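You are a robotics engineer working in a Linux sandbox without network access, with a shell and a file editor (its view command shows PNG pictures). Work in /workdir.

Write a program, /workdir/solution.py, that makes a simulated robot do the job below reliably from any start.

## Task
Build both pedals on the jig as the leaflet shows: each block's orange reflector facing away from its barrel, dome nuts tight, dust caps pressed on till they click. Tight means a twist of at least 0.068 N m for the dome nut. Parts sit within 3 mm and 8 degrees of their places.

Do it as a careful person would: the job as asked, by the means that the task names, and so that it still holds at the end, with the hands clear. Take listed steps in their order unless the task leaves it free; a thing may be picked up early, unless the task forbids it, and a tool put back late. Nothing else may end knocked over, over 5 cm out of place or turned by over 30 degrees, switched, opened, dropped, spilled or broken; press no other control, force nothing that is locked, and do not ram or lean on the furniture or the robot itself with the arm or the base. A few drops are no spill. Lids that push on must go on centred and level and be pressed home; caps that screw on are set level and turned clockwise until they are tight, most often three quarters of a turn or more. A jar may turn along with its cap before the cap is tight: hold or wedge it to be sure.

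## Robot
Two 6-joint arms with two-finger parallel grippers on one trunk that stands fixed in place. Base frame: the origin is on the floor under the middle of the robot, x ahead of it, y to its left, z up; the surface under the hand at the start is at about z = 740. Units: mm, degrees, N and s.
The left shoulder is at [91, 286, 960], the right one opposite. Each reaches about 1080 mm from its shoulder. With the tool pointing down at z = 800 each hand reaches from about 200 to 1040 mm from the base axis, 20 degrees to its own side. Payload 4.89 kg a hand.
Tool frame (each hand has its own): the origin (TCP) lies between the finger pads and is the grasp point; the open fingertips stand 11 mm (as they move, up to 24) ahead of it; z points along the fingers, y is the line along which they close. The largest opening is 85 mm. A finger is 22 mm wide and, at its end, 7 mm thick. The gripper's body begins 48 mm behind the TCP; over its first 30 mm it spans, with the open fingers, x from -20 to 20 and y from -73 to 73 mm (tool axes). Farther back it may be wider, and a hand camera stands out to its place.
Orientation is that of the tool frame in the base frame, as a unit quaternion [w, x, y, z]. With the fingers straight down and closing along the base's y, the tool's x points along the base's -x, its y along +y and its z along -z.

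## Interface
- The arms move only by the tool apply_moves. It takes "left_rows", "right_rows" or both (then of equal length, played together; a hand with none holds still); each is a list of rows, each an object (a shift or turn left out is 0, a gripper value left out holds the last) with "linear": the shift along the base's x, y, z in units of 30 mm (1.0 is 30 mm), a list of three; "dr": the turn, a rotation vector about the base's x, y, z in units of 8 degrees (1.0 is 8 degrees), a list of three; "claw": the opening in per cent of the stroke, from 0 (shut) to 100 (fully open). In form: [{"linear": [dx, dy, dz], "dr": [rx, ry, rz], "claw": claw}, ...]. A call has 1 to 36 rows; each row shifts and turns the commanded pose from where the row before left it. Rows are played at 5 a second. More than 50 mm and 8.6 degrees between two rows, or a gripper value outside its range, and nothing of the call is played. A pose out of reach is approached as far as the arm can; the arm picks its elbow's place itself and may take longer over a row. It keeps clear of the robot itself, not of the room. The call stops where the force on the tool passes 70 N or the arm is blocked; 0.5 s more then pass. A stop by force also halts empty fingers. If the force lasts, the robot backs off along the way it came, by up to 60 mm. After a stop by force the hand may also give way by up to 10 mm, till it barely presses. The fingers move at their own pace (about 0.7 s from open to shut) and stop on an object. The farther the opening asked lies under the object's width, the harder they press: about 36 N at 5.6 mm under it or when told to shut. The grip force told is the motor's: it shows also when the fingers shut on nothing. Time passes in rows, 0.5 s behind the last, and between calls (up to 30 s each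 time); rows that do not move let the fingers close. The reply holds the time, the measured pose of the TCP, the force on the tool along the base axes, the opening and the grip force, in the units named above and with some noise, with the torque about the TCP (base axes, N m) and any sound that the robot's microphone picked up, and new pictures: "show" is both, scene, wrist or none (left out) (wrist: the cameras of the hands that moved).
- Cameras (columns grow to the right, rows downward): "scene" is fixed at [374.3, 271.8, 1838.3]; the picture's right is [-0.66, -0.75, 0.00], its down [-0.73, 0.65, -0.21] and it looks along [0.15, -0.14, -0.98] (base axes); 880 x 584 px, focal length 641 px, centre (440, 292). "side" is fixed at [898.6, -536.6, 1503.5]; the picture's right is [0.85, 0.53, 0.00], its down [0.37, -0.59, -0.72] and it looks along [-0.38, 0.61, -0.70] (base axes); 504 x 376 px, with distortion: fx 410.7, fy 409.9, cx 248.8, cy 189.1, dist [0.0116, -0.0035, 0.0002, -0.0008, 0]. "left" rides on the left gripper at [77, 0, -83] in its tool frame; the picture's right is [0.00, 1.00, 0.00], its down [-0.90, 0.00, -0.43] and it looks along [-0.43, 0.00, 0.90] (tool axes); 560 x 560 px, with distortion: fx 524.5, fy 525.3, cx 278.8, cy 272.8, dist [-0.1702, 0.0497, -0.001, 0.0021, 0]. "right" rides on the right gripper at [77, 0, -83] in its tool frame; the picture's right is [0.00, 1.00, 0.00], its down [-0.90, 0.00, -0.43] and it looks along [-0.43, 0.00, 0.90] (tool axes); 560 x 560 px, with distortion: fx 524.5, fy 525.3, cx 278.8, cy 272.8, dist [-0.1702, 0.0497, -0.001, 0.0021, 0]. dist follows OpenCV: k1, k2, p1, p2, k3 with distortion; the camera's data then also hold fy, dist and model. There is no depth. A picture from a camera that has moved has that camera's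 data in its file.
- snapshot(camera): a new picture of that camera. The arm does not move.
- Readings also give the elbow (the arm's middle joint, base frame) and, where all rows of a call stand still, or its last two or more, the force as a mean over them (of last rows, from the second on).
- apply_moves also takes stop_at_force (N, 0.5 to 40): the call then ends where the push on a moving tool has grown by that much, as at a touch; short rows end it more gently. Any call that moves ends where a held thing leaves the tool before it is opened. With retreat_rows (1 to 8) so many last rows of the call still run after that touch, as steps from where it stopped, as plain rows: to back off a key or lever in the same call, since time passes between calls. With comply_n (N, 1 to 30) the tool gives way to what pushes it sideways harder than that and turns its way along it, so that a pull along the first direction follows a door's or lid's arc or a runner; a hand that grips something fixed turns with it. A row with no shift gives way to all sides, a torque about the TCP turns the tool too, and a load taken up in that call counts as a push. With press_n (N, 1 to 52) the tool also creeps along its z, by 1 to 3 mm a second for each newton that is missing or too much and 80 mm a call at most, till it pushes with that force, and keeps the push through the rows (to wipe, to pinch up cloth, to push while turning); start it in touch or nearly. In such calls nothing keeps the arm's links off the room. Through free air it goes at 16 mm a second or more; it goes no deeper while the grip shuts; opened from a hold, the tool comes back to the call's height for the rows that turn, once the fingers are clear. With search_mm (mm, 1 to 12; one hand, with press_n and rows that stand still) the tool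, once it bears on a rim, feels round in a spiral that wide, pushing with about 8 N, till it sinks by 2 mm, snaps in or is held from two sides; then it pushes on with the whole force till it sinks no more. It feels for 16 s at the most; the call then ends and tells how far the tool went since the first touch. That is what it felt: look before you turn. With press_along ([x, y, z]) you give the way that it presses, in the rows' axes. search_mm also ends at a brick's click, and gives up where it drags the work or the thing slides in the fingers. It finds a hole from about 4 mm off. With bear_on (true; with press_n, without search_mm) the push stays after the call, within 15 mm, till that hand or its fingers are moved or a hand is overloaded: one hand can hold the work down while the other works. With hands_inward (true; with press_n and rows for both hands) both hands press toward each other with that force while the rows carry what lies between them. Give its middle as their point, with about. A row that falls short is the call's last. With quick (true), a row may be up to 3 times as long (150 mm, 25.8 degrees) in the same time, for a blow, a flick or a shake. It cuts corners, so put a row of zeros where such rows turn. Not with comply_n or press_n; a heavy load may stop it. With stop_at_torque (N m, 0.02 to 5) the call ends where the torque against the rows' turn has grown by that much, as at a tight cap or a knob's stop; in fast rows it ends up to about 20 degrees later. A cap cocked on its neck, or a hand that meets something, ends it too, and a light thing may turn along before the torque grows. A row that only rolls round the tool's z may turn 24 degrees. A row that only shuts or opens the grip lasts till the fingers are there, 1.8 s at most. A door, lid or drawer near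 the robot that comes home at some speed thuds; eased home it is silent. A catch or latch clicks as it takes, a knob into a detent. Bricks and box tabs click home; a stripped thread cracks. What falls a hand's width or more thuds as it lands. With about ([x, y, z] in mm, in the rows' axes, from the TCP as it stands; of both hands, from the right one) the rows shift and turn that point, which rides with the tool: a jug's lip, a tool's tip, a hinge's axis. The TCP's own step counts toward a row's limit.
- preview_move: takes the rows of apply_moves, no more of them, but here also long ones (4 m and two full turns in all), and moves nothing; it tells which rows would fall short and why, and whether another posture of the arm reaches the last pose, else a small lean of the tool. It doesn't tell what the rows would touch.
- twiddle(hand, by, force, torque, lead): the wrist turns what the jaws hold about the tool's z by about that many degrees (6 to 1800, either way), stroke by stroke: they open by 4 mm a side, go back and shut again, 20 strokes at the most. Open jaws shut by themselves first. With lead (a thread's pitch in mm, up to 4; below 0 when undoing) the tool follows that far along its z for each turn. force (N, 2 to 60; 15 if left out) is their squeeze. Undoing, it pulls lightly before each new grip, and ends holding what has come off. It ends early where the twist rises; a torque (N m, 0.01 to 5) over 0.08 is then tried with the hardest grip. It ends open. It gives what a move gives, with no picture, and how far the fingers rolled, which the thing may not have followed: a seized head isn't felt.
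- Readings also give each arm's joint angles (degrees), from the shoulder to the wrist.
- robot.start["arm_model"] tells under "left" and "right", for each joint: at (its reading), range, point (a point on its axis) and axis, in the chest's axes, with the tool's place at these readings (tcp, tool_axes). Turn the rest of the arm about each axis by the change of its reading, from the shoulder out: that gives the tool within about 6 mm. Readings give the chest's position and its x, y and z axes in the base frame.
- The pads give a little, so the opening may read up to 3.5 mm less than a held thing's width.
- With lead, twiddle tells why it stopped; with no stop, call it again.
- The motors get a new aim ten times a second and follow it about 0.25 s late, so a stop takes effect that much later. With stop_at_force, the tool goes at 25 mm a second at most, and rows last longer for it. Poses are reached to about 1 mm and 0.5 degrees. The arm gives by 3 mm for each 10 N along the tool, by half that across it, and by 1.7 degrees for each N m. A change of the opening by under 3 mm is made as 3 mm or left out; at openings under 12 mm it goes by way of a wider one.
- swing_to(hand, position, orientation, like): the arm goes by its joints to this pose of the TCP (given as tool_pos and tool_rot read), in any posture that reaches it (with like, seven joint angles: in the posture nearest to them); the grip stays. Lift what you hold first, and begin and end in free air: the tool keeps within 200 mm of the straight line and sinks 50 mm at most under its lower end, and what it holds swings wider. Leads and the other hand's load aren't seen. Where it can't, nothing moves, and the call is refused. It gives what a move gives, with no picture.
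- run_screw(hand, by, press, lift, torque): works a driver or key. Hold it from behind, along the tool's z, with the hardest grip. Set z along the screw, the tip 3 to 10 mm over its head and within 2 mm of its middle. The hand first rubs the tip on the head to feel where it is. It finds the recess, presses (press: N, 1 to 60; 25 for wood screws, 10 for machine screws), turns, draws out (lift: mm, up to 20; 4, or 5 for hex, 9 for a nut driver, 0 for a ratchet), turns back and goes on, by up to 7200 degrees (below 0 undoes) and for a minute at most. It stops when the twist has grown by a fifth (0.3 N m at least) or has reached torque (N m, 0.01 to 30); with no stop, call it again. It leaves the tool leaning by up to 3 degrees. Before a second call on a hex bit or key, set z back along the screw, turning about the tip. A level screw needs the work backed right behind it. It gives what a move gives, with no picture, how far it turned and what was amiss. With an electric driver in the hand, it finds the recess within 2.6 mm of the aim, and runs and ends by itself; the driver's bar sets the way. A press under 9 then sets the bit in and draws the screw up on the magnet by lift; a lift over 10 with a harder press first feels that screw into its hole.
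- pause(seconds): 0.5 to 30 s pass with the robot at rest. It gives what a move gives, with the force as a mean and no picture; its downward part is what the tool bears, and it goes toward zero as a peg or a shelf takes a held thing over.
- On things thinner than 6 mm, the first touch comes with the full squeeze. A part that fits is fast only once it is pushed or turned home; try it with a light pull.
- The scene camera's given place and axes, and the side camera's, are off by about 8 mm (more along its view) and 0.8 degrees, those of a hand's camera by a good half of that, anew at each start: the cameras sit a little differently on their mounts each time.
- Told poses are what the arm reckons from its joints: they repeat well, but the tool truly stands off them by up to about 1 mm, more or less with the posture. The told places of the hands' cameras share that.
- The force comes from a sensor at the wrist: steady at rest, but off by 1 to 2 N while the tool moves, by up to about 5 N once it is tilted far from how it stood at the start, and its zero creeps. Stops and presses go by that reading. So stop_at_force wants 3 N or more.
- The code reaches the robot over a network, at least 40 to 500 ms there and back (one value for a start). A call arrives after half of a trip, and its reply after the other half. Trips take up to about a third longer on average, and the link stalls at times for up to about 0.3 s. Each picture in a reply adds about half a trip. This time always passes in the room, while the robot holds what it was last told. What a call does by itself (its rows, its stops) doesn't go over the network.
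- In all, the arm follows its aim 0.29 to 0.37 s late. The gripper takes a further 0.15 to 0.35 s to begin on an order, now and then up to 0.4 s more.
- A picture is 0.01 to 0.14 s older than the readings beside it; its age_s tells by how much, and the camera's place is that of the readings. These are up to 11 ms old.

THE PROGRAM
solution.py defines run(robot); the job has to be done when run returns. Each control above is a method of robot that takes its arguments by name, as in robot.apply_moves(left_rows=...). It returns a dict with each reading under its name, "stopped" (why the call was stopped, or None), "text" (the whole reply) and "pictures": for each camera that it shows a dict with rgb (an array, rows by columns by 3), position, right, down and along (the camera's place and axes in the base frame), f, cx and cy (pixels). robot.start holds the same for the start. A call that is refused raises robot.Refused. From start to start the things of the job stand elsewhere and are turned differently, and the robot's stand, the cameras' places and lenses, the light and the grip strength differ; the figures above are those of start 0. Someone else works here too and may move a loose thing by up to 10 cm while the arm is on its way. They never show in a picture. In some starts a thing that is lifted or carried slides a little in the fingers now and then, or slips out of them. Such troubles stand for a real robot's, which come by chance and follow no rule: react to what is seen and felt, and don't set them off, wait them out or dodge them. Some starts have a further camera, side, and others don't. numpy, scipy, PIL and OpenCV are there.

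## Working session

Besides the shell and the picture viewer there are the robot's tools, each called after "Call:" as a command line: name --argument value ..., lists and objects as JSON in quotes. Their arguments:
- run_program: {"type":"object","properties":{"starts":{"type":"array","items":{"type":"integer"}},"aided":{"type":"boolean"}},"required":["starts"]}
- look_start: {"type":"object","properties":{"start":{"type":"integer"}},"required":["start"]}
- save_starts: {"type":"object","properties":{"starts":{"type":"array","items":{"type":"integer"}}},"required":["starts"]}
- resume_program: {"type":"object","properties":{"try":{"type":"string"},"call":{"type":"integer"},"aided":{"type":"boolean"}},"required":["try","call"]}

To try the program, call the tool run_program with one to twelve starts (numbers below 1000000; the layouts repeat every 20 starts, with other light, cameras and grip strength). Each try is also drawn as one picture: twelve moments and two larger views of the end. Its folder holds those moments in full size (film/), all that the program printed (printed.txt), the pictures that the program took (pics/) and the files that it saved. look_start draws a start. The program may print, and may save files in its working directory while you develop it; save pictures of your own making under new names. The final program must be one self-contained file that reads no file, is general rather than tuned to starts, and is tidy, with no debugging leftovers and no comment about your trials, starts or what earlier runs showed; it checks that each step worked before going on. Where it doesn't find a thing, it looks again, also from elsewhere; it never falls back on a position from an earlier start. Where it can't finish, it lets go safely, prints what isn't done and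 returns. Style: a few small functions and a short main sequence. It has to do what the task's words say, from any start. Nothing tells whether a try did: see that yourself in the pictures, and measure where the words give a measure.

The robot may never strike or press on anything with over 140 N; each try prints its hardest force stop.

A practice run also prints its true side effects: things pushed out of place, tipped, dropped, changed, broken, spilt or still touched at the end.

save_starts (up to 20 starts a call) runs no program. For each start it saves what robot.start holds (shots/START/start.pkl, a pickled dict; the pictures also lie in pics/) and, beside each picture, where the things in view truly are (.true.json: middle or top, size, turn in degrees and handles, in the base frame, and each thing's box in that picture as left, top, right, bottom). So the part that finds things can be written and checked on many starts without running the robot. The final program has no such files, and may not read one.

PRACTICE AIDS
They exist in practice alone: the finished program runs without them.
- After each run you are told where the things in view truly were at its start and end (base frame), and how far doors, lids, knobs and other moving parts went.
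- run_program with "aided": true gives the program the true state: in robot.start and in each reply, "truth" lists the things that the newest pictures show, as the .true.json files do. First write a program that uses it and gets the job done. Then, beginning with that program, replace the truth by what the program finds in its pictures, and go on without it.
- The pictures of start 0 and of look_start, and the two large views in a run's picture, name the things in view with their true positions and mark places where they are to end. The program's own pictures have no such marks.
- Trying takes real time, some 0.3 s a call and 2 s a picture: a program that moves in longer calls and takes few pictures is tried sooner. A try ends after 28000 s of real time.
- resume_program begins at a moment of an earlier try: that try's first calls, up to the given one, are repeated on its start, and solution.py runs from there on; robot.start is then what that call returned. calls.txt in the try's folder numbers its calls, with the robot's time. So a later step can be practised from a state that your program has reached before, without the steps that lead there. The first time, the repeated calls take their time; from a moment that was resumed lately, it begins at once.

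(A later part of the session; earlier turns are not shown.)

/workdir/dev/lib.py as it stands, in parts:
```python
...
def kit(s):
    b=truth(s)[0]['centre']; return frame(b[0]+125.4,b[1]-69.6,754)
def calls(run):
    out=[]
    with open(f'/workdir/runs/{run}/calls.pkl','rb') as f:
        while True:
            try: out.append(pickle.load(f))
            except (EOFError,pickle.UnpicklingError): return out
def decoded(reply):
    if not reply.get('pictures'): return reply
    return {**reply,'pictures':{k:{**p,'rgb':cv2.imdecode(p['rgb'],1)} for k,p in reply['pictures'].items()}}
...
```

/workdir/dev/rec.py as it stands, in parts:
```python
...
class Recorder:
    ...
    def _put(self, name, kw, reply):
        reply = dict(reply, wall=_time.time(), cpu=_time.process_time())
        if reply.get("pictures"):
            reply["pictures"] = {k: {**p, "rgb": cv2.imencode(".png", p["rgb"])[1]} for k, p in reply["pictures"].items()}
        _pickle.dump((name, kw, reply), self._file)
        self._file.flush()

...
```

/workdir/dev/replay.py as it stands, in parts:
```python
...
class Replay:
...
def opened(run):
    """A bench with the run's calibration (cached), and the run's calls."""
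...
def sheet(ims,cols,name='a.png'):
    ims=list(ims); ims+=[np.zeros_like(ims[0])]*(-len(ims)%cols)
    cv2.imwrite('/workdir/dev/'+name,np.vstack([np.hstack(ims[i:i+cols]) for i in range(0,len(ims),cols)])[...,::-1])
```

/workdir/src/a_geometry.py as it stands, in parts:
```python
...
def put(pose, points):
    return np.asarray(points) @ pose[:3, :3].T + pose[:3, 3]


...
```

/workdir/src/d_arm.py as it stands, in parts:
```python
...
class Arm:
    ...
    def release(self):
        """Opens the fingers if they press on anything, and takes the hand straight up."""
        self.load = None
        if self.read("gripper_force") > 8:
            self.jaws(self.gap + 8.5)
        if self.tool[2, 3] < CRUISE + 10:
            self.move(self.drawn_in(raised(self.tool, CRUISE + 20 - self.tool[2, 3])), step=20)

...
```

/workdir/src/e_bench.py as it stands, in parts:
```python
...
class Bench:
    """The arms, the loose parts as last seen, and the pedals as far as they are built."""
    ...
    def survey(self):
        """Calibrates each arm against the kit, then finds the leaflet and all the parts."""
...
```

Call:
run_program --starts '[60,61,62,63,66,68,69,71,72,76,77,79]' --aided true

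```text
start 60: the program ran to its end; ended at 1597 s after 350 calls; force stops 0; side effects: none; picture: runs/013_start60/film.png
truly, at the start (base frame, mm): ball bearing middle [556.0, 214.0, 764.0], turned -90.0 degrees; inner plate with tie rods middle [761.0, 374.0, 806.0], turned -90.0 degrees; pedal barrel middle [780.0, 241.0, 790.0], turned -111.0 degrees; outer plate middle [601.0, 369.0, 764.0], turned -90.0 degrees; rubber block middle [681.0, 344.0, 790.0], turned 180.0 degrees; rubber block middle [804.0, 512.0, 790.0], turned -106.0 degrees; ball bearing middle [556.0, 74.0, 764.0], turned -90.0 degrees; inner plate with tie rods middle [761.0, -86.0, 806.0], turned -90.0 degrees; pedal barrel middle [636.0, -280.0, 776.0], turned -47.0 degrees; outer plate middle [601.0, -81.0, 764.0], turned -90.0 degrees; rubber block middle [755.0, 50.0, 790.0], turned -59.0 degrees; rubber block middle [601.0, -182.0, 790.0], turned 48.0 degrees; dome nut middle [531.0, 344.0, 768.0], turned -90.0 degrees; dome nut middle [531.0, 404.0, 768.0], turned -90.0 degrees; dust cap middle [612.0, 514.0, 763.0], turned -109.0 degrees; dome nut middle [531.0, -56.0, 768.0], turned -90.0 degrees
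truly, at the end (base frame, mm): ball bearing middle [681.0, 219.0, 797.0], turned -90.0 degrees; inner plate with tie rods middle [681.0, 220.0, 845.0], turned -90.0 degrees; pedal barrel middle [780.0, 241.0, 790.0], turned -111.0 degrees; outer plate middle [601.0, 369.0, 764.0], turned -90.0 degrees; rubber block middle [681.0, 344.0, 790.0], turned 180.0 degrees; rubber block middle [804.0, 512.0, 790.0], turned -106.0 degrees; ball bearing middle [681.0, 69.0, 797.0], turned -98.0 degrees; inner plate with tie rods middle [815.0, -84.0, 783.0], turned -88.0 degrees; pedal barrel middle [636.0, -280.0, 776.0], turned -47.0 degrees; outer plate middle [601.0, -81.0, 764.0], turned -90.0 degrees; rubber block middle [755.0, 50.0, 790.0], turned -59.0 degrees; rubber block middle [601.0, -182.0, 790.0], turned 48.0 degrees; dome nut middle [531.0, 344.0, 768.0], turned -90.0 degrees; dome nut middle [531.0, 404.0, 768.0], turned -90.0 degrees; dust cap middle [612.0, 514.0, 763.0], turned -109.0 degrees; dome nut middle [531.0, -56.0, 768.0], turned -90.0 degrees
t 1562.2
TROUBLE the inner plate cannot be got at 1562.2
TROUBLE the inner plate cannot be got at 1562.2
TROUBLE the inner plate cannot be got at 1562.2
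TROUBLE the inner plate cannot be got at 1562.2
TROUBLE the inner plate cannot be got at 1562.2
Not done: the inner plate cannot be got at. Not fitted: 1 x inner plate, 2 x bar

start 61: the program ran to its end; ended at 597 s after 177 calls; force stops 0; side effects: none; picture: runs/013_start61/film.png
truly, at the start (base frame, mm): ball bearing middle [656.0, 114.0, 764.0], turned -90.0 degrees; inner plate with tie rods middle [861.0, 274.0, 806.0], turned -90.0 degrees; pedal barrel middle [698.0, 369.0, 790.0], turned 84.0 degrees; outer plate middle [701.0, 269.0, 764.0], turned -90.0 degrees; rubber block middle [855.0, 51.0, 790.0], turned -59.0 degrees; rubber block middle [887.0, 500.0, 753.0], turned 39.0 degrees; ball bearing middle [656.0, -26.0, 764.0], turned -90.0 degrees; inner plate with tie rods middle [861.0, -186.0, 806.0], turned -90.0 degrees; pedal barrel middle [795.0, -258.0, 790.0], turned 178.0 degrees; outer plate middle [701.0, -181.0, 764.0], turned -90.0 degrees; rubber block middle [781.0, -156.0, 790.0], turned -180.0 degrees; rubber block middle [772.0, -310.0, 790.0], turned -65.0 degrees; dome nut middle [631.0, 244.0, 768.0], turned -90.0 degrees; dome nut middle [631.0, 304.0, 768.0], turned -90.0 degrees; dust cap middle [763.0, 278.0, 763.0], turned 101.0 degrees; dome nut middle [631.0, -156.0, 768.0], turned -90.0 degrees
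truly, at the end (base frame, mm): ball bearing middle [781.0, 120.0, 797.0], turned -98.0 degrees; inner plate with tie rods middle [781.0, 119.0, 845.0], turned -89.0 degrees; pedal barrel middle [698.0, 369.0, 790.0], turned 84.0 degrees; outer plate middle [701.0, 269.0, 764.0], turned -90.0 degrees; rubber block middle [855.0, 51.0, 790.0], turned -59.0 degrees; rubber block middle [887.0, 500.0, 753.0], turned 39.0 degrees; ball bearing middle [781.0, -30.0, 797.0], turned -82.0 degrees; inner plate with tie rods middle [824.0, -184.0, 800.0], turned -91.0 degrees; pedal barrel middle [795.0, -258.0, 790.0], turned 178.0 degrees; outer plate middle [701.0, -181.0, 764.0], turned -90.0 degrees; rubber block middle [781.0, -156.0, 790.0], turned -180.0 degrees; rubber block middle [772.0, -310.0, 790.0], turned -65.0 degrees; dome nut middle [631.0, 244.0, 768.0], turned -90.0 degrees; dome nut middle [631.0, 304.0, 768.0], turned -90.0 degrees; dust cap middle [763.0, 278.0, 763.0], turned 101.0 degrees; dome nut middle [631.0, -156.0, 768.0], turned -90.0 degrees
 got at 562.1
TROUBLE the inner plate cannot be got at 562.1
TROUBLE the inner plate cannot be got at 562.1
TROUBLE the inner plate cannot be got at 562.1
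TROUBLE the inner plate cannot be got at 562.1
TROUBLE the inner plate cannot be got at 562.1
Not done: the inner plate cannot be got at. Not fitted: 1 x inner plate, 2 x bar

start 62: the program ran to its end; ended at 2403 s after 891 calls; force stops 1, the hardest at 70 N; side effects: pedal plate1 was dropped, not set down; pedal block1 was dropped, not set down; pedal block0 was dropped, not set down; pedal plate0 was dropped, not set down; picture: runs/013_start62/film.png
truly, at the start (base frame, mm): ball bearing middle [656.0, 114.0, 764.0], turned -90.0 degrees; inner plate with tie rods middle [861.0, 274.0, 806.0], turned -90.0 degrees; pedal barrel middle [872.0, 447.0, 790.0], turned 143.0 degrees; outer plate middle [701.0, 269.0, 764.0], turned -90.0 degrees; rubber block middle [870.0, 181.0, 790.0], turned -166.0 degrees; rubber block middle [781.0, 309.0, 790.0], turned 90.0 degrees; ball bearing middle [656.0, -26.0, 764.0], turned -90.0 degrees; inner plate with tie rods middle [861.0, -186.0, 806.0], turned -90.0 degrees; pedal barrel middle [727.0, -228.0, 790.0], turned 174.0 degrees; outer plate middle [701.0, -181.0, 764.0], turned -90.0 degrees; rubber block middle [852.0, -67.0, 790.0], turned -146.0 degrees; rubber block middle [781.0, -221.0, 790.0], turned -90.0 degrees; dome nut middle [631.0, 244.0, 768.0], turned -90.0 degrees; dome nut middle [631.0, 304.0, 768.0], turned -90.0 degrees; dust cap middle [816.0, 445.0, 763.0], turned -37.0 degrees; dome nut middle [631.0, -156.0, 768.0], turned -90.0 degrees
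truly, at the end (base frame, mm): ball bearing middle [781.0, 119.0, 797.0], turned -98.0 degrees; inner plate with tie rods middle [781.0, 119.0, 845.0], turned -90.0 degrees; pedal barrel middle [781.0, 119.0, 841.0], turned 122.0 degrees; outer plate middle [780.0, 119.0, 879.0], turned 90.0 degrees; rubber block middle [781.0, 88.0, 841.0], turned -90.0 degrees; rubber block middle [781.0, 149.0, 841.0], turned 98.0 degrees; ball bearing middle [781.0, -31.0, 797.0], turned -87.0 degrees; inner plate with tie rods middle [781.0, -31.0, 845.0], turned -92.0 degrees; pedal barrel middle [781.0, -31.0, 841.0], turned -156.0 degrees; outer plate middle [781.0, -31.0, 879.0], turned -91.0 degrees; rubber block middle [781.0, 0.0, 841.0], turned 89.0 degrees; rubber block middle [779.0, -62.0, 841.0], turned -93.0 degrees; dome nut middle [781.0, 150.0, 893.0], turned -91.0 degrees; dome nut middle [781.0, 88.0, 893.0], turned -150.0 degrees; dust cap middle [781.0, 119.0, 890.0], turned -98.0 degrees; dome nut middle [782.0, 0.0, 893.0], turned 148.0 degrees
 193.]
TROUBLE injected 1527.0
DROP outer plate 4 8 [ -40. -150.  193.]
TROUBLE injected 1612.2
TROUBLE stopped in row 9 (left hand): the held thing left the tool; the commande
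DROP dome nut 3 13 [-134. -182.  196.]
TROUBLE injected 1959.5
TROUBLE the dome nut does not come up 2045.6
TROUBLE the dome nut does not come up 2088.8

start 63: the program ran to its end; ended at 1057 s after 392 calls; force stops 0; side effects: none; picture: runs/013_start63/film.png
truly, at the start (base frame, mm): ball bearing middle [556.0, 114.0, 764.0], turned -90.0 degrees; inner plate with tie rods middle [761.0, 274.0, 806.0], turned -90.0 degrees; pedal barrel middle [601.0, 415.0, 790.0], turned -110.0 degrees; outer plate middle [601.0, 269.0, 764.0], turned -90.0 degrees; rubber block middle [681.0, 244.0, 790.0], turned -180.0 degrees; rubber block middle [850.0, 409.0, 752.0], turned -101.0 degrees; ball bearing middle [556.0, -26.0, 764.0], turned -90.0 degrees; inner plate with tie rods middle [761.0, -186.0, 806.0], turned -90.0 degrees; pedal barrel middle [657.0, -358.0, 790.0], turned 161.0 degrees; outer plate middle [601.0, -181.0, 764.0], turned -90.0 degrees; rubber block middle [751.0, -57.0, 790.0], turned -134.0 degrees; rubber block middle [776.0, -398.0, 776.0], turned -167.0 degrees; dome nut middle [531.0, 244.0, 768.0], turned -90.0 degrees; dome nut middle [531.0, 304.0, 768.0], turned -90.0 degrees; dust cap middle [795.0, 315.0, 763.0], turned 113.0 degrees; dome nut middle [531.0, -156.0, 768.0], turned -90.0 degrees
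truly, at the end (base frame, mm): ball bearing middle [681.0, 119.0, 797.0], turned -99.0 degrees; inner plate with tie rods middle [681.0, 119.0, 845.0], turned -90.0 degrees; pedal barrel middle [681.0, 119.0, 841.0], turned -170.0 degrees; outer plate middle [681.0, 119.0, 879.0], turned -90.0 degrees; rubber block middle [681.0, 150.0, 841.0], turned 90.0 degrees; rubber block middle [681.0, -61.0, 841.0], turned -92.0 degrees; ball bearing middle [681.0, -31.0, 797.0], turned -98.0 degrees; inner plate with tie rods middle [681.0, -31.0, 845.0], turned -91.0 degrees; pedal barrel middle [681.0, -30.0, 841.0], turned -143.0 degrees; outer plate middle [595.0, -103.0, 756.0], turned -14.0 degrees; rubber block middle [681.0, 87.0, 841.0], turned -90.0 degrees; rubber block middle [682.0, 0.0, 841.0], turned 90.0 degrees; dome nut middle [531.0, 244.0, 768.0], turned -90.0 degrees; dust cap middle [795.0, 315.0, 763.0], turned 113.0 degrees; dome nut middle [531.0, -156.0, 768.0], turned -90.0 degrees; dome nut middle [531.0, -216.0, 768.0], turned -90.0 degrees
t 1021.8
TROUBLE the outer plate cannot be got at 1021.8
TROUBLE the outer plate cannot be got at 1021.8
TROUBLE the outer plate cannot be got at 1021.8
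TROUBLE the outer plate cannot be got at 1021.8
TROUBLE the outer plate cannot be got at 1021.8
Not done: the outer plate cannot be got at. Not fitted: 1 x outer plate, 4 x dom

start 66: the program ran to its end; ended at 2869 s after 890 calls; force stops 0; side effects: none; picture: runs/013_start66/film.png
truly, at the start (base frame, mm): ball bearing middle [656.0, 114.0, 764.0], turned -90.0 degrees; inner plate with tie rods middle [861.0, 274.0, 806.0], turned -90.0 degrees; pedal barrel middle [862.0, 444.0, 790.0], turned 113.0 degrees; outer plate middle [701.0, 269.0, 764.0], turned -90.0 degrees; rubber block middle [781.0, 244.0, 790.0], turned 180.0 degrees; rubber block middle [786.0, 502.0, 752.0], turned 175.0 degrees; ball bearing middle [656.0, -26.0, 764.0], turned -90.0 degrees; inner plate with tie rods middle [861.0, -186.0, 806.0], turned -90.0 degrees; pedal barrel middle [839.0, -392.0, 776.0], turned 31.0 degrees; outer plate middle [701.0, -181.0, 764.0], turned -90.0 degrees; rubber block middle [856.0, 126.0, 790.0], turned -173.0 degrees; rubber block middle [729.0, -382.0, 776.0], turned -71.0 degrees; dome nut middle [631.0, 244.0, 768.0], turned -90.0 degrees; dome nut middle [631.0, 304.0, 768.0], turned -90.0 degrees; dust cap middle [787.0, 362.0, 763.0], turned 159.0 degrees; dome nut middle [631.0, -156.0, 768.0], turned -90.0 degrees
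truly, at the end (base frame, mm): ball bearing middle [781.0, 119.0, 797.0], turned -102.0 degrees; inner plate with tie rods middle [781.0, 119.0, 845.0], turned -91.0 degrees; pedal barrel middle [781.0, 119.0, 841.0], turned 52.0 degrees; outer plate middle [781.0, 119.0, 879.0], turned -91.0 degrees; rubber block middle [781.0, 149.0, 841.0], turned 90.0 degrees; rubber block middle [780.0, -62.0, 841.0], turned -91.0 degrees; ball bearing middle [781.0, -31.0, 797.0], turned -82.0 degrees; inner plate with tie rods middle [781.0, -31.0, 845.0], turned -91.0 degrees; pedal barrel middle [781.0, -31.0, 841.0], turned 62.0 degrees; outer plate middle [781.0, -31.0, 879.0], turned -90.0 degrees; rubber block middle [780.0, 88.0, 841.0], turned -91.0 degrees; rubber block middle [781.0, -1.0, 841.0], turned 89.0 degrees; dome nut middle [781.0, 150.0, 893.0], turned -89.0 degrees; dome nut middle [780.0, 88.0, 893.0], turned -150.0 degrees; dust cap middle [781.0, 119.0, 890.0], turned 97.0 degrees; dome nut middle [781.0, 0.0, 893.0], turned -31.0 degrees
P block 2 17 [ 76.  82. 247.]
TROUBLE injected 826.7
TROUBLE the block is not in the fingers 942.6
TROUBLE the block is not in the fingers 1010.8
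DROP block 12 17 [-82.  19. 247.]
TROUBLE injected 1763.2
DROP dome nut 2 13 [-150.  200.  196.]
TROUBLE injected 2251.3
DROP dome nut 3 12 [-131. -241.  196.]
TROUBLE injected 2477.2

start 68: the program ran to its end; ended at 1552 s after 643 calls; force stops 0; side effects: none; picture: runs/013_start68/film.png
truly, at the start (base frame, mm): ball bearing middle [656.0, 114.0, 764.0], turned -90.0 degrees; inner plate with tie rods middle [861.0, 274.0, 806.0], turned -90.0 degrees; pedal barrel middle [873.0, 440.0, 790.0], turned 94.0 degrees; outer plate middle [701.0, 269.0, 764.0], turned -90.0 degrees; rubber block middle [781.0, 244.0, 790.0], turned -180.0 degrees; rubber block middle [778.0, 439.0, 790.0], turned 22.0 degrees; ball bearing middle [656.0, -26.0, 764.0], turned -90.0 degrees; inner plate with tie rods middle [861.0, -186.0, 806.0], turned -90.0 degrees; pedal barrel middle [829.0, -265.0, 790.0], turned 37.0 degrees; outer plate middle [701.0, -181.0, 764.0], turned -90.0 degrees; rubber block middle [864.0, 40.0, 790.0], turned -21.0 degrees; rubber block middle [797.0, -391.0, 776.0], turned -141.0 degrees; dome nut middle [631.0, 244.0, 768.0], turned -90.0 degrees; dome nut middle [631.0, 304.0, 768.0], turned -90.0 degrees; dust cap middle [926.0, 419.0, 749.0], turned -55.0 degrees; dome nut middle [631.0, -156.0, 768.0], turned -90.0 degrees
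truly, at the end (base frame, mm): ball bearing middle [781.0, 119.0, 797.0], turned -98.0 degrees; inner plate with tie rods middle [781.0, 119.0, 845.0], turned -90.0 degrees; pedal barrel middle [781.0, 119.0, 841.0], turned 53.0 degrees; outer plate middle [781.0, 118.0, 879.0], turned 90.0 degrees; rubber block middle [781.0, 149.0, 841.0], turned 90.0 degrees; rubber block middle [781.0, -63.0, 841.0], turned -92.0 degrees; ball bearing middle [781.0, -31.0, 797.0], turned -81.0 degrees; inner plate with tie rods middle [781.0, -31.0, 845.0], turned -91.0 degrees; pedal barrel middle [781.0, -31.0, 841.0], turned 66.0 degrees; outer plate middle [781.0, -31.0, 879.0], turned -90.0 degrees; rubber block middle [780.0, 88.0, 841.0], turned -92.0 degrees; rubber block middle [781.0, 0.0, 841.0], turned 89.0 degrees; dome nut middle [781.0, 150.0, 893.0], turned -150.0 degrees; dome nut middle [780.0, 88.0, 893.0], turned -151.0 degrees; dust cap middle [781.0, 119.0, 890.0], turned -116.0 degrees; dome nut middle [781.0, 0.0, 893.0], turned 31.0 degrees
el 10 12 [ -1.  75. 250.]
TROUBLE injected 337.7
DROP outer plate 3 8 [-60. 188. 193.]
TROUBLE injected 826.8
DROP dome nut 2 13 [-150. -200.  197.]
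TROUBLE injected 1055.5
TROUBLE the dome nut is not in the fingers 1095.3
TROUBLE the dome nut is not in the fingers 1139.2
TROUBLE the dome nut is in the way of the fingers 1178.2

start 69: the program ran to its end; ended at 1832 s after 701 calls; force stops 0; side effects: none; picture: runs/013_start69/film.png
truly, at the start (base frame, mm): ball bearing middle [606.0, 164.0, 764.0], turned -90.0 degrees; inner plate with tie rods middle [811.0, 324.0, 806.0], turned -90.0 degrees; pedal barrel middle [839.0, 491.0, 790.0], turned -91.0 degrees; outer plate middle [651.0, 319.0, 764.0], turned -90.0 degrees; rubber block middle [805.0, 111.0, 790.0], turned -9.0 degrees; rubber block middle [879.0, 353.0, 776.0], turned -125.0 degrees; ball bearing middle [606.0, 24.0, 764.0], turned -90.0 degrees; inner plate with tie rods middle [811.0, -136.0, 806.0], turned -90.0 degrees; pedal barrel middle [743.0, -239.0, 790.0], turned -132.0 degrees; outer plate middle [651.0, -131.0, 764.0], turned -90.0 degrees; rubber block middle [803.0, -31.0, 790.0], turned -76.0 degrees; rubber block middle [688.0, -227.0, 790.0], turned -104.0 degrees; dome nut middle [581.0, 294.0, 768.0], turned -90.0 degrees; dome nut middle [581.0, 354.0, 768.0], turned -90.0 degrees; dust cap middle [876.0, 403.0, 749.0], turned 34.0 degrees; dome nut middle [581.0, -106.0, 768.0], turned -90.0 degrees
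truly, at the end (base frame, mm): ball bearing middle [731.0, 169.0, 797.0], turned -119.0 degrees; inner plate with tie rods middle [730.0, 169.0, 845.0], turned -90.0 degrees; pedal barrel middle [731.0, 169.0, 841.0], turned 174.0 degrees; outer plate middle [730.0, 169.0, 879.0], turned 90.0 degrees; rubber block middle [730.0, 200.0, 841.0], turned 85.0 degrees; rubber block middle [730.0, -12.0, 841.0], turned -91.0 degrees; ball bearing middle [731.0, 19.0, 797.0], turned -98.0 degrees; inner plate with tie rods middle [731.0, 19.0, 845.0], turned -91.0 degrees; pedal barrel middle [731.0, 19.0, 841.0], turned -105.0 degrees; outer plate middle [731.0, 19.0, 879.0], turned -91.0 degrees; rubber block middle [730.0, 138.0, 841.0], turned -95.0 degrees; rubber block middle [731.0, 50.0, 841.0], turned 91.0 degrees; dome nut middle [731.0, 200.0, 893.0], turned 90.0 degrees; dome nut middle [730.0, 138.0, 893.0], turned -150.0 degrees; dust cap middle [731.0, 169.0, 890.0], turned -27.0 degrees; dome nut middle [731.0, 50.0, 893.0], turned -30.0 degrees
ed 419.7
TROUBLE the barrel is in the way of the fingers 479.4
TROUBLE the barrel is in the way of the fingers 545.8
TROUBLE the barrel is in the way of the fingers 611.0
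TROUBLE the barrel is in the way of the fingers 678.6
TROUBLE a block has turned on its rod 1236.3
DROP dome nut 8 12 [-37. 129. 197.]
TROUBLE injected 1403.8

start 71: the program ran to its end; ended at 2159 s after 745 calls; force stops 0; side effects: none; picture: runs/013_start71/film.png
truly, at the start (base frame, mm): ball bearing middle [556.0, 64.0, 764.0], turned -90.0 degrees; inner plate with tie rods middle [761.0, 224.0, 806.0], turned -90.0 degrees; pedal barrel middle [829.0, 307.0, 776.0], turned 71.0 degrees; outer plate middle [601.0, 219.0, 764.0], turned -90.0 degrees; rubber block middle [744.0, 149.0, 790.0], turned -115.0 degrees; rubber block middle [838.0, 431.0, 752.0], turned 136.0 degrees; ball bearing middle [556.0, -76.0, 764.0], turned -90.0 degrees; inner plate with tie rods middle [761.0, -236.0, 806.0], turned -90.0 degrees; pedal barrel middle [732.0, -392.0, 790.0], turned -69.0 degrees; outer plate middle [601.0, -231.0, 764.0], turned -90.0 degrees; rubber block middle [681.0, -206.0, 790.0], turned -180.0 degrees; rubber block middle [611.0, -360.0, 790.0], turned -61.0 degrees; dome nut middle [531.0, 194.0, 768.0], turned -90.0 degrees; dome nut middle [531.0, 254.0, 768.0], turned -90.0 degrees; dust cap middle [677.0, 360.0, 763.0], turned -136.0 degrees; dome nut middle [531.0, -206.0, 768.0], turned -90.0 degrees
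truly, at the end (base frame, mm): ball bearing middle [681.0, 69.0, 797.0], turned -98.0 degrees; inner plate with tie rods middle [681.0, 69.0, 845.0], turned -89.0 degrees; pedal barrel middle [681.0, 69.0, 841.0], turned 14.0 degrees; outer plate middle [681.0, 69.0, 879.0], turned -90.0 degrees; rubber block middle [680.0, 100.0, 841.0], turned 90.0 degrees; rubber block middle [680.0, -112.0, 841.0], turned -93.0 degrees; ball bearing middle [681.0, -81.0, 797.0], turned -82.0 degrees; inner plate with tie rods middle [681.0, -81.0, 845.0], turned -92.0 degrees; pedal barrel middle [681.0, -81.0, 841.0], turned 54.0 degrees; outer plate middle [681.0, -82.0, 879.0], turned -91.0 degrees; rubber block middle [681.0, 37.0, 841.0], turned -87.0 degrees; rubber block middle [682.0, -51.0, 841.0], turned 90.0 degrees; dome nut middle [680.0, 100.0, 893.0], turned -149.0 degrees; dome nut middle [681.0, 38.0, 893.0], turned -30.0 degrees; dust cap middle [681.0, 69.0, 890.0], turned -177.0 degrees; dome nut middle [682.0, -51.0, 893.0], turned -32.0 degrees
598.3
DROP block 10 15 [ -1. -23. 246.]
TROUBLE injected 871.4
TROUBLE stopped in row 10 (right hand): the held thing left the tool; the comman
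TROUBLE the block does not come up 1404.3
DROP dome nut 4 13 [-113.  207.  196.]
TROUBLE injected 1773.3
TROUBLE stopped in row 11 (left hand): the held thing left the tool; the command

start 72: the program ran to its end; ended at 5011 s after 935 calls; force stops 0; side effects: none; picture: runs/013_start72/film.png
truly, at the start (base frame, mm): ball bearing middle [656.0, 264.0, 764.0], turned -90.0 degrees; inner plate with tie rods middle [861.0, 424.0, 806.0], turned -90.0 degrees; pedal barrel middle [888.0, 542.0, 790.0], turned 59.0 degrees; outer plate middle [701.0, 419.0, 764.0], turned -90.0 degrees; rubber block middle [843.0, 201.0, 790.0], turned 140.0 degrees; rubber block middle [767.0, 588.0, 790.0], turned 107.0 degrees; ball bearing middle [656.0, 124.0, 764.0], turned -90.0 degrees; inner plate with tie rods middle [861.0, -36.0, 806.0], turned -90.0 degrees; pedal barrel middle [832.0, -112.0, 790.0], turned -46.0 degrees; outer plate middle [701.0, -31.0, 764.0], turned -90.0 degrees; rubber block middle [859.0, 78.0, 790.0], turned -161.0 degrees; rubber block middle [769.0, -157.0, 790.0], turned 8.0 degrees; dome nut middle [631.0, 394.0, 768.0], turned -90.0 degrees; dome nut middle [631.0, 454.0, 768.0], turned -90.0 degrees; dust cap middle [901.0, 430.0, 763.0], turned 80.0 degrees; dome nut middle [631.0, -6.0, 768.0], turned -90.0 degrees
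truly, at the end (base frame, mm): ball bearing middle [781.0, 270.0, 797.0], turned -85.0 degrees; inner plate with tie rods middle [781.0, 269.0, 845.0], turned -90.0 degrees; pedal barrel middle [888.0, 542.0, 790.0], turned 59.0 degrees; outer plate middle [701.0, 419.0, 764.0], turned -90.0 degrees; rubber block middle [843.0, 201.0, 790.0], turned 140.0 degrees; rubber block middle [767.0, 588.0, 790.0], turned 107.0 degrees; ball bearing middle [781.0, 120.0, 797.0], turned -96.0 degrees; inner plate with tie rods middle [881.0, -3.0, 763.0], turned -158.0 degrees; pedal barrel middle [832.0, -112.0, 790.0], turned -46.0 degrees; outer plate middle [701.0, -31.0, 764.0], turned -90.0 degrees; rubber block middle [859.0, 78.0, 790.0], turned -161.0 degrees; rubber block middle [769.0, -157.0, 790.0], turned 8.0 degrees; dome nut middle [631.0, 394.0, 768.0], turned -90.0 degrees; dome nut middle [631.0, 454.0, 768.0], turned -90.0 degrees; dust cap middle [901.0, 430.0, 763.0], turned 80.0 degrees; dome nut middle [631.0, -6.0, 768.0], turned -90.0 degrees
UBLE no inner plate is in sight 2421.6
TROUBLE no inner plate is in sight 2932.1
TROUBLE no inner plate is in sight 3442.1
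TROUBLE no inner plate is in sight 3955.8
TROUBLE no inner plate is in sight 4467.5
TROUBLE no inner plate is in sight 4975.8
Not done: no inner plate is in sight. Not fitted: 1 x inner plate, 2 x barrel, 4

start 76: the program ran to its end; ended at 2700 s after 883 calls; force stops 0; side effects: none; picture: runs/013_start76/film.png
truly, at the start (base frame, mm): ball bearing middle [656.0, 264.0, 764.0], turned -90.0 degrees; inner plate with tie rods middle [861.0, 424.0, 806.0], turned -90.0 degrees; pedal barrel middle [891.0, 478.0, 790.0], turned 157.0 degrees; outer plate middle [701.0, 419.0, 764.0], turned -90.0 degrees; rubber block middle [864.0, 132.0, 790.0], turned -100.0 degrees; rubber block middle [755.0, 595.0, 790.0], turned -154.0 degrees; ball bearing middle [656.0, 124.0, 764.0], turned -90.0 degrees; inner plate with tie rods middle [861.0, -36.0, 806.0], turned -90.0 degrees; pedal barrel middle [798.0, -67.0, 790.0], turned 104.0 degrees; outer plate middle [701.0, -31.0, 764.0], turned -90.0 degrees; rubber block middle [869.0, 249.0, 790.0], turned 96.0 degrees; rubber block middle [805.0, -119.0, 790.0], turned -147.0 degrees; dome nut middle [631.0, 394.0, 768.0], turned -90.0 degrees; dome nut middle [631.0, 454.0, 768.0], turned -90.0 degrees; dust cap middle [830.0, 534.0, 763.0], turned -16.0 degrees; dome nut middle [631.0, -6.0, 768.0], turned -90.0 degrees
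truly, at the end (base frame, mm): ball bearing middle [781.0, 269.0, 797.0], turned -90.0 degrees; inner plate with tie rods middle [781.0, 268.0, 845.0], turned -92.0 degrees; pedal barrel middle [781.0, 269.0, 841.0], turned 97.0 degrees; outer plate middle [781.0, 269.0, 879.0], turned 88.0 degrees; rubber block middle [780.0, 238.0, 841.0], turned -92.0 degrees; rubber block middle [780.0, 89.0, 841.0], turned -90.0 degrees; ball bearing middle [781.0, 119.0, 797.0], turned -100.0 degrees; inner plate with tie rods middle [781.0, 120.0, 845.0], turned -91.0 degrees; pedal barrel middle [781.0, 120.0, 841.0], turned -143.0 degrees; outer plate middle [781.0, 120.0, 879.0], turned 89.0 degrees; rubber block middle [782.0, 300.0, 841.0], turned 89.0 degrees; rubber block middle [782.0, 150.0, 841.0], turned 89.0 degrees; dome nut middle [782.0, 299.0, 893.0], turned -31.0 degrees; dome nut middle [780.0, 237.0, 893.0], turned -152.0 degrees; dust cap middle [830.0, 534.0, 763.0], turned -16.0 degrees; dome nut middle [781.0, 151.0, 893.0], turned 90.0 degrees
 fingers 1700.4
TROUBLE the dome nut is not in the fingers 1755.4
TROUBLE the dome nut is not in the fingers 1862.5
TROUBLE the dome nut is not in the fingers 1997.5
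TROUBLE the dome nut is not in the fingers 2264.9
TROUBLE no dome nut is in sight 2692.0
Not done: no dome nut is in sight. Not fitted: 1 x dome nut, 2 x dust cap.

start 77: the program ran to its end; ended at 4368 s after 1430 calls; force stops 0; side effects: none; picture: runs/013_start77/film.png
truly, at the start (base frame, mm): ball bearing middle [606.0, 164.0, 764.0], turned -90.0 degrees; inner plate with tie rods middle [811.0, 324.0, 806.0], turned -90.0 degrees; pedal barrel middle [704.0, 421.0, 790.0], turned 12.0 degrees; outer plate middle [651.0, 319.0, 764.0], turned -90.0 degrees; rubber block middle [731.0, 294.0, 790.0], turned -180.0 degrees; rubber block middle [759.0, 420.0, 790.0], turned 28.0 degrees; ball bearing middle [606.0, 24.0, 764.0], turned -90.0 degrees; inner plate with tie rods middle [811.0, -136.0, 806.0], turned -90.0 degrees; pedal barrel middle [702.0, -260.0, 790.0], turned -76.0 degrees; outer plate middle [651.0, -131.0, 764.0], turned -90.0 degrees; rubber block middle [791.0, 80.0, 790.0], turned -14.0 degrees; rubber block middle [741.0, -209.0, 790.0], turned -88.0 degrees; dome nut middle [581.0, 294.0, 768.0], turned -90.0 degrees; dome nut middle [581.0, 354.0, 768.0], turned -90.0 degrees; dust cap middle [1043.0, 491.0, 749.0], turned -94.0 degrees; dome nut middle [581.0, -106.0, 768.0], turned -90.0 degrees
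truly, at the end (base frame, mm): ball bearing middle [731.0, 169.0, 797.0], turned -105.0 degrees; inner plate with tie rods middle [730.0, 169.0, 845.0], turned -90.0 degrees; pedal barrel middle [731.0, 169.0, 841.0], turned -50.0 degrees; outer plate middle [730.0, 169.0, 879.0], turned 89.0 degrees; rubber block middle [731.0, 137.0, 841.0], turned -91.0 degrees; rubber block middle [731.0, -11.0, 841.0], turned -88.0 degrees; ball bearing middle [731.0, 19.0, 797.0], turned -116.0 degrees; inner plate with tie rods middle [731.0, 20.0, 845.0], turned -88.0 degrees; pedal barrel middle [731.0, 20.0, 841.0], turned -54.0 degrees; outer plate middle [730.0, 19.0, 879.0], turned -89.0 degrees; rubber block middle [731.0, 200.0, 841.0], turned 88.0 degrees; rubber block middle [730.0, 50.0, 841.0], turned 91.0 degrees; dome nut middle [730.0, 200.0, 893.0], turned -92.0 degrees; dome nut middle [730.0, 138.0, 893.0], turned -151.0 degrees; dust cap middle [1043.0, 491.0, 749.0], turned -94.0 degrees; dome nut middle [678.0, -10.0, 760.0], turned -59.0 degrees
not in the fingers 2427.3
TROUBLE no dome nut is in sight 3299.2
TROUBLE the dome nut is not in the fingers 3568.6
TROUBLE no dome nut is in sight 3977.2
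TROUBLE the dome nut is not in the fingers 4133.6
TROUBLE the dome nut cannot be got at 4358.6
Not done: the dome nut cannot be got at. Not fitted: 1 x dome nut, 2 x dust cap.

start 79: the program ran to its end; ended at 1176 s after 274 calls; force stops 0; side effects: none; picture: runs/013_start79/film.png
truly, at the start (base frame, mm): ball bearing middle [656.0, 264.0, 764.0], turned -90.0 degrees; inner plate with tie rods middle [861.0, 424.0, 806.0], turned -90.0 degrees; pedal barrel middle [877.0, 228.0, 790.0], turned 53.0 degrees; outer plate middle [701.0, 419.0, 764.0], turned -90.0 degrees; rubber block middle [781.0, 394.0, 790.0], turned 180.0 degrees; rubber block middle [769.0, 594.0, 790.0], turned -46.0 degrees; ball bearing middle [656.0, 124.0, 764.0], turned -90.0 degrees; inner plate with tie rods middle [861.0, -36.0, 806.0], turned -90.0 degrees; pedal barrel middle [730.0, -192.0, 790.0], turned 89.0 degrees; outer plate middle [701.0, -31.0, 764.0], turned -90.0 degrees; rubber block middle [846.0, 57.0, 790.0], turned 177.0 degrees; rubber block middle [776.0, -243.0, 776.0], turned -88.0 degrees; dome nut middle [631.0, 394.0, 768.0], turned -90.0 degrees; dome nut middle [631.0, 454.0, 768.0], turned -90.0 degrees; dust cap middle [765.0, 475.0, 763.0], turned 151.0 degrees; dome nut middle [631.0, -6.0, 768.0], turned -90.0 degrees
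truly, at the end (base frame, mm): ball bearing middle [781.0, 269.0, 797.0], turned -90.0 degrees; inner plate with tie rods middle [823.0, 406.0, 793.0], turned 142.0 degrees; pedal barrel middle [877.0, 228.0, 790.0], turned 53.0 degrees; outer plate middle [701.0, 419.0, 764.0], turned -90.0 degrees; rubber block middle [781.0, 397.0, 791.0], turned 180.0 degrees; rubber block middle [769.0, 594.0, 790.0], turned -46.0 degrees; ball bearing middle [781.0, 119.0, 797.0], turned -120.0 degrees; inner plate with tie rods middle [781.0, 269.0, 845.0], turned -90.0 degrees; pedal barrel middle [730.0, -192.0, 790.0], turned 89.0 degrees; outer plate middle [701.0, -31.0, 764.0], turned -90.0 degrees; rubber block middle [846.0, 57.0, 790.0], turned 177.0 degrees; rubber block middle [776.0, -243.0, 776.0], turned -88.0 degrees; dome nut middle [631.0, 394.0, 768.0], turned -90.0 degrees; dome nut middle [631.0, 454.0, 768.0], turned -90.0 degrees; dust cap middle [765.0, 475.0, 763.0], turned 150.0 degrees; dome nut middle [631.0, -6.0, 768.0], turned -90.0 degrees
t 1171.2
TROUBLE the inner plate cannot be got at 1171.2
TROUBLE the inner plate cannot be got at 1171.2
TROUBLE the inner plate cannot be got at 1171.2
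TROUBLE the inner plate cannot be got at 1171.2
TROUBLE the inner plate cannot be got at 1171.2
Not done: the inner plate cannot be got at. Not fitted: 1 x inner plate, 2 x bar
```

```bash
cd /workdir/runs && for s in 60 61 62 63 66 68 69 71 72 76 77 79; do echo "== $s: $(grep -h DROP 013_start$s/log.txt | awk '{printf "%s ", $2}')"; done; for s in 60 61 63 72 79; do echo "=== $s"; tac 013_start$s/log.txt | sed '/^DROP/q' | tac | grep -v "cannot be got" | cut -c1-130 | head -14; done
```

```text
== 60: bearing inner 
== 61: inner 
== 62: block block outer outer dome 
== 63: outer outer 
== 66: bearing inner barrel block block dome dome 
== 68: barrel outer dome 
== 69: bearing barrel dome 
== 71: inner inner barrel block dome 
== 72: bearing inner inner 
== 76: block dome dome 
== 77: bearing bearing inner block block block dome dome 
== 79: bearing inner 
=== 60
DROP inner plate 3 9 [  61. -192.  259.]
TROUBLE injected 330.4
    examine inner plate [  61. -192.] 0.39 ([47.0, -229.0, 26.0], 80, True)
    examine inner plate [ 164. -303.] 0.37 ([162.0, -301.0, -10.0], 99, True)
    examine inner plate [ 109. -158.] 0.38 ([151.0, -135.0, 33.0], 9, True)
    examine inner plate [ 97. -24.] 0.33 ([138.0, 19.0, 30.0], 0, False)
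    examine inner plate [  0. -88.] 0.3 ([2.0, -92.0, 35.0], 87, True)
    examine inner plate [ 93. -31.] 0.35 ([141.0, -42.0, 44.0], 4, True)
    examine inner plate [-172.  369.] 0.37 ([-168.0, 369.0, -12.0], 90, True)
    examine inner plate [  1. 455.] 0.29 ([-15.0, 456.0, -6.0], 98, False)
    examine inner plate [-18.  54.] 0.39 ([1.0, 84.0, 37.0], 67, True)
    examine inner plate [94. 17.] 0.37 ([141.0, 34.0, 44.0], 4, True)
    examine inner plate [  86. -380.] 0.4 ([87.0, -379.0, -5.0], 84, True)
    examine inner plate [-172. -366.] 0.35 ([-168.0, -366.0, -8.0], 83, True)
=== 61
DROP inner plate 4 8 [  40. -152.  258.]
TROUBLE injected 318.8
    examine inner plate [  40. -152.] 0.37 ([87.0, -156.0, 8.0], 97, False)
    examine inner plate [  91. -217.] 0.45 ([49.0, -224.0, 55.0], 34, True)
  aside inner plate [  73. -229.   18.   -0.  -34.   -6.]
    recheck inner plate 0.67 [ 0.6  0.1 -0.3]
TROUBLE the inner plate is not in the fingers 460.7
    examine inner plate [  50. -224.] 0.39 ([87.0, -239.0, 1.0], 92, True)
    examine inner plate [  98. -366.] 0.43 ([87.0, -379.0, -7.0], 82, True)
  aside inner plate [ 130. -379.  -13. -145.   81.   34.]
  aside inner plate [ 130. -379.  -13. -145.   81.   34.]
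  aside inner plate [ 130. -379.  -13. -145.   81.   34.]
  aside inner plate [ 130. -379.  -13. -145.   81.   34.]
  aside inner plate [ 130. -379.  -13. -145.   81.   34.]
=== 63
DROP outer plate 6 8 [ -1. -74. 194.]
TROUBLE injected 999.7
    examine outer plate [ -1. -74.] 0.46 ([-20.0, -82.0, 34.0], 0, False)
  aside outer plate [-20. -82.  32.  90.  -0.  -0.]
  aside outer plate [-20. -82.  32.  90.  -0.  -0.]
  aside outer plate [-20. -82.  32.  90.  -0.  -0.]
  aside outer plate [-20. -82.  32.  90.  -0.  -0.]
  aside outer plate [-20. -82.  32.  90.  -0.  -0.]
  aside outer plate [-20. -82.  32.  90.  -0.  -0.]
  aside outer plate [-20. -82.  32.  90.  -0.  -0.]
  aside outer plate [-20. -82.  32.  90.  -0.  -0.]
=== 72
DROP inner plate 6 9 [ -5. -75. 259.]
TROUBLE injected 630.5
    examine inner plate [ -0. -75.] 0.31 ([-2.0, -83.0, 35.0], 63, True)
    examine inner plate [-217.  -54.] 0.31 ([-243.0, -79.0, -6.0], 78, True)
    examine inner plate [94. 84.] 0.32 ([139.0, 71.0, 60.0], 12, True)
    examine inner plate [118.  -9.] 0.3 ([99.0, -57.0, 8.0], 97, False)
    examine inner plate [-237.  -73.] 0.27 ([-242.0, -79.0, -9.0], 82, True)
    examine inner plate [-173.  369.] 0.36 ([-167.0, 368.0, -8.0], 88, True)
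    examine inner plate [-161.  456.] 0.28 ([-142.0, 420.0, 60.0], 12, True)
    examine inner plate [-62. 456.] 0.26 ([-87.0, 454.0, -1.0], 79, True)
    examine inner plate [ 42. 660.] 0.2 ([48.0, 666.0, 30.0], 16, True)
    examine inner plate [-242. -218.] 0.33 ([-242.0, -237.0, -11.0], 85, True)
    examine inner plate [-156. -379.] 0.36 ([-154.0, -378.0, -6.0], 77, True)
    examine inner plate [  85. -381.] 0.32 ([93.0, -381.0, 8.0], 97, False)
=== 79
DROP inner plate 7 9 [ -0.  74. 259.]
TROUBLE injected 428.0
    examine inner plate [-0. 74.] 0.3 ([-0.0, 84.0, 28.0], 73, True)
    examine inner plate [ 3. 86.] 0.31 ([1.0, 86.0, 17.0], 94, True)
    examine inner plate [ 97. -78.] 0.33 ([87.0, -91.0, 0.0], 87, True)
    examine inner plate [ 87. 167.] 0.32 ([138.0, 137.0, 30.0], 1, False)
    examine inner plate [-247.   48.] 0.23 ([-242.0, 22.0, -7.0], 96, False)
    examine inner plate [-170.  378.] 0.35 ([-168.0, 369.0, -10.0], 91, True)
    examine inner plate [-153.  455.] 0.25 ([-99.0, 454.0, -3.0], 79, True)
    examine inner plate [ 85. 380.] 0.39 ([86.0, 380.0, -11.0], 84, True)
    examine inner plate [-67. 455.] 0.28 ([-108.0, 455.0, -6.0], 97, False)
    examine inner plate [95.  5.] 0.26 ([92.0, -21.0, 8.0], 97, False)
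    examine inner plate [  96. -366.] 0.42 ([87.0, -378.0, -9.0], 84, True)
    recheck inner plate 0.74 [-1.4 -0.4  0.1]
```

```bash
cd /workdir/runs && for s in 76 77; do echo "=== $s"; tac 013_start$s/log.txt | sed '/^DROP/q' | tac | cut -c1-110 | head -48; done
```

```text
=== 76
DROP dome nut 1 10 [-150. -260.  169.]
TROUBLE injected 1485.7
    examine dome nut [-150. -260.] 0.53 ([-127.0, -246.0, 5.0], 90, False)
  aside dome nut [-121. -245.    5.  -81.    0.   90.]
    recheck dome nut 0.52 [0.2 0.5 0. ]
TROUBLE stopped in row 22 (right hand): the held thing left the tool; the commanded pose is now the measured o
    examine dome nut [-142.  -60.] 0.09 ([-198.0, -56.0, -9.0], 90, False)
    examine dome nut [ -37. -138.] 0.48 ([-37.0, -137.0, 5.0], 90, False)
  aside dome nut [ -44. -135.    5.   76.   -0.   90.]
    recheck dome nut 0.72 [-0.1 -0.4  0. ]
TROUBLE the dome nut is not in the fingers 1643.7
    examine dome nut [ -37. -137.] 0.37 ([-37.0, -137.0, 5.0], 90, False)
  aside dome nut [ -43. -136.    5.   85.    0.   90.]
    recheck dome nut 0.57 [-0.4 -0.5  0. ]
TROUBLE the dome nut is not in the fingers 1700.4
    examine dome nut [ -37. -137.] 0.29 ([-35.0, -136.0, 5.0], 90, False)
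  aside dome nut [ -42. -136.    5.   89.    0.   90.]
    recheck dome nut 0.65 [-0. -1.  0.]
TROUBLE the dome nut is not in the fingers 1755.4
    examine dome nut [ -35. -136.] 0.21 ([-36.0, -137.0, 5.0], 90, False)
    examine dome nut [-150. -200.] 0.26 ([-150.0, -201.0, 15.0], 0, False)
    recheck dome nut 0.49 [-0.1  2.5 -0. ]
TROUBLE the dome nut is not in the fingers 1862.5
    examine dome nut [-150. -201.] 0.16 ([-150.0, -200.0, 15.0], 0, False)
    examine dome nut [ -36. -138.] 0.21 ([-36.0, -136.0, 5.0], 90, False)
    examine dome nut [-151. -261.] 0.25 ([-150.0, -260.0, 15.0], 0, False)
    recheck dome nut 0.63 [-1.3  1.5 -0. ]
TROUBLE the dome nut is not in the fingers 1997.5
    examine dome nut [-150. -260.] 0.2 ([-150.0, -261.0, 15.0], 0, False)
    examine dome nut [ -36. -138.] 0.21 ([-36.0, -137.0, 5.0], 90, False)
    examine dome nut [-150. -200.] 0.19 ([-150.0, -201.0, 15.0], 0, False)
    examine dome nut [-150. -261.] 0.21 ([-150.0, -260.0, 15.0], 0, False)
    examine dome nut [-122.   82.] 0.0 None
    examine dome nut [-151.  260.] 0.23 ([-149.0, 260.0, 15.0], 0, False)
    examine dome nut [-150.  200.] 0.26 ([-150.0, 200.0, 15.0], 0, False)
    recheck dome nut 0.63 [-1.3  1.   0. ]
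TROUBLE the dome nut is not in the fingers 2264.9
    examine dome nut [-150.  200.] 0.19 ([-150.0, 200.0, 15.0], 0, False)
    examine dome nut [-150.  260.] 0.23 ([-150.0, 260.0, 15.0], 0, False)
    examine dome nut [-150.  200.] 0.17 ([-150.0, 201.0, 15.0], 0, False)
    examine dome nut [-52.  51.] 0.17 ([-25.0, 59.0, 37.0], 90, False)
    examine dome nut [-150. -190.] 0.2 ([-150.0, -200.0, 15.0], 0, False)
    examine dome nut [-151.  201.] 0.18 ([-150.0, 200.0, 15.0], 0, False)
    examine dome nut [-151.  260.] 0.22 ([-150.0, 261.0, 15.0], 0, False)
    examine dome nut [143. 138.] 0.25 ([145.0, 158.0, -9.0], 90, False)
    examine dome nut [144. 174.] 0.24 ([144.0, 157.0, -9.0], 90, False)
    examine dome nut [ -36. -137.] 0.22 ([-36.0, -137.0, 5.0], 90, False)
    examine dome nut [-150. -201.] 0.17 ([-150.0, -200.0, 15.0], 0, False)
=== 77
DROP dome nut 9 12 [-19. -63. 197.]
TROUBLE injected 2206.6
    examine dome nut [-19. -63.] 0.43 ([-56.0, -105.0, 6.0], 0, False)
  aside dome nut [ -56. -105.   -0.   46.    0.    0.]
    recheck dome nut 0.4 [-0.7 -0.6  0. ]
TROUBLE the dome nut is not in the fingers 2258.4
    examine dome nut [ -56. -105.] 0.29 ([-54.0, -105.0, 6.0], 0, False)
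  aside dome nut [ -54. -105.   -0.   22.    0.    0.]
    recheck dome nut 0.65 [ 1.   0.4 -0. ]
TROUBLE the dome nut is not in the fingers 2310.3
    examine dome nut [ -54. -105.] 0.22 ([-53.0, -104.0, 6.0], 0, False)
    examine dome nut [ -53. -105.] 0.2 ([-53.0, -103.0, 6.0], 0, False)
    examine dome nut [-150. -201.] 0.25 ([-150.0, -200.0, 15.0], 0, False)
    recheck dome nut 0.65 [-1.7  0.4 -0. ]
TROUBLE the dome nut is not in the fingers 2427.3
    examine dome nut [-150. -200.] 0.18 ([-150.0, -200.0, 15.0], 0, False)
    examine dome nut [-141. -260.] 0.1 ([-198.0, -278.0, -9.0], 90, False)
    examine dome nut [  88. -352.] 0.07 ([136.0, -331.0, -9.0], 90, False)
    examine dome nut [ -51. -103.] 0.21 ([-52.0, -103.0, 6.0], 0, False)
    examine dome nut [-150. -200.] 0.18 ([-150.0, -200.0, 15.0], 0, False)
    examine dome nut [ -56. -105.] 0.19 ([-52.0, -103.0, 6.0], 0, False)
    examine dome nut [-150.  199.] 0.25 ([-149.0, 200.0, 15.0], 0, False)
    examine dome nut [-150.  260.] 0.23 ([-150.0, 261.0, 15.0], 0, False)
    examine dome nut [127.   8.] 0.06 ([134.0, -28.0, -9.0], 90, False)
    examine dome nut [ -53. -104.] 0.22 ([-53.0, -103.0, 6.0], 0, False)
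    examine dome nut [-150. -199.] 0.17 ([-150.0, -200.0, 15.0], 0, False)
    examine dome nut [ 35. -56.] 0.23 ([29.0, -52.0, 38.0], 0, False)
    examine dome nut [-204. -220.] 0.19 ([-150.0, -200.0, 15.0], 0, False)
    recheck dome nut 0.39 [-1.7 -0.2 -0. ]
    on dome nut (0, 0) 0.5 [0.1 0.6]
  seated dome nut right 2881.8 0.23 [  0.3 -75.4   1.4]
    examine dome nut [ -0. -44.] 0.21 ([-20.0, -72.0, 37.0], 90, False)
    examine dome nut [  83. -356.] 0.13 ([56.0, -401.0, 5.0], 90, False)
    examine dome nut [ 46. 288.] 0.0 None
    examine dome nut [ 31. -82.] 0.0 None
    examine dome nut [-147. -196.] 0.17 ([-149.0, -200.0, 15.0], 0, False)
    examine dome nut [-150.  199.] 0.23 ([-150.0, 200.0, 15.0], 0, False)
    examine dome nut [138. 630.] 0.09 ([102.0, 669.0, -9.0], 90, False)
    examine dome nut [ 80. -58.] 0.08 ([67.0, -88.0, 7.0], 0, False)
    examine dome nut [ -54. -108.] 0.2 ([-52.0, -103.0, 6.0], 0, False)
    examine dome nut [-151. -200.] 0.19 ([-149.0, -200.0, 15.0], 0, False)
    examine dome nut [ -53. -103.] 0.19 ([-52.0, -104.0, 6.0], 0, False)
    examine dome nut [-150. -260.] 0.25 ([-150.0, -260.0, 15.0], 0, False)
    examine dome nut [ 35. -56.] 0.13 ([28.0, -29.0, 39.0], 0, False)
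TROUBLE no dome nut is in sight 3299.2
    examine dome nut [ -56. -106.] 0.2 ([-52.0, -103.0, 6.0], 0, False)
    examine dome nut [137. 631.] 0.09 ([99.0, 669.0, -9.0], 90, False)
    examine dome nut [-150.  199.] 0.24 ([-149.0, 200.0, 15.0], 0, False)
```

```bash
cd /workdir/dev && cat > inj.py <<'EOF'
"""Index of the injected drops of a run: call numbers of the drop and of the pictures that follow."""
from replay import *
def injected(run):
    C=calls(run); at=[i for i,(n,kw,r) in enumerate(C) if n=='apply_moves' and [v for k,v in kw.items() if 'rows' in k][0]==[{}]*3]
    names=[l[5:].split(' [')[0].rsplit(' ',2)[0] for l in open(f'../runs/{run}/log.txt') if l.startswith('DROP')]
    return C,[(n,a,[i for i in range(a,len(C)) if C[i][2].get('pictures')][:3]) for n,a in zip(names,at)]
def calibrated(run):
    f=f'/workdir/dev/cache/{run}.pkl'
    if not os.path.exists(f):
        r=Replay(run,10**6); b=Bench(r); b.search=lambda *a:None
        for a in b.arms: a.release()
        b.survey(); pickle.dump(([(a.kit,a.mount) for a in b.arms],b.leaflet.pose),open(f,'wb'))
    return opened(run)
EOF
cat > t31.py <<'EOF'
from inj import *
IMS=[]
for s in (60,61,63,72,79):
    run=f'013_start{s}'; C,D=injected(run); n,a,pics=D[-1]
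    for i in pics[:2]:
        r=decoded(C[i][2]); IMS.append(cv2.resize(list(r['pictures'].values())[0]['rgb'][:480,40:520],(320,320)))
    K=kit(s); print(s,n,a,{(tuple(put(inv(K),t['centre']).round()),t['yaw'],t['tilt']) for i in pics for t in C[i][2]['truth'] if n in t['name']})
sheet(IMS,4)
EOF
python t31.py | sed 's/np.float64//g'
```

```text
60 inner plate 139 {(((-0.0), (76.0), (91.0)), -90.0, 0), (((134.0), (-228.0), (29.0)), -88.0, 77)}
61 inner plate 128 {(((43.0), (-228.0), (46.0)), -91.0, 47), (((-0.0), (75.0), (91.0)), -89.0, 0)}
63 outer plate 382 {(((-86.0), (-147.0), (2.0)), -14.0, 180), (((-0.0), (75.0), (125.0)), -90.0, 0)}
72 inner plate 207 {(((100.0), (-197.0), (9.0)), -158.0, 96), (((-0.0), (75.0), (91.0)), -90.0, 0)}
79 inner plate 140 {(((80.0), (-230.0), (52.0)), -90.0, 0), (((42.0), (212.0), (39.0)), 142.0, 94)}
```

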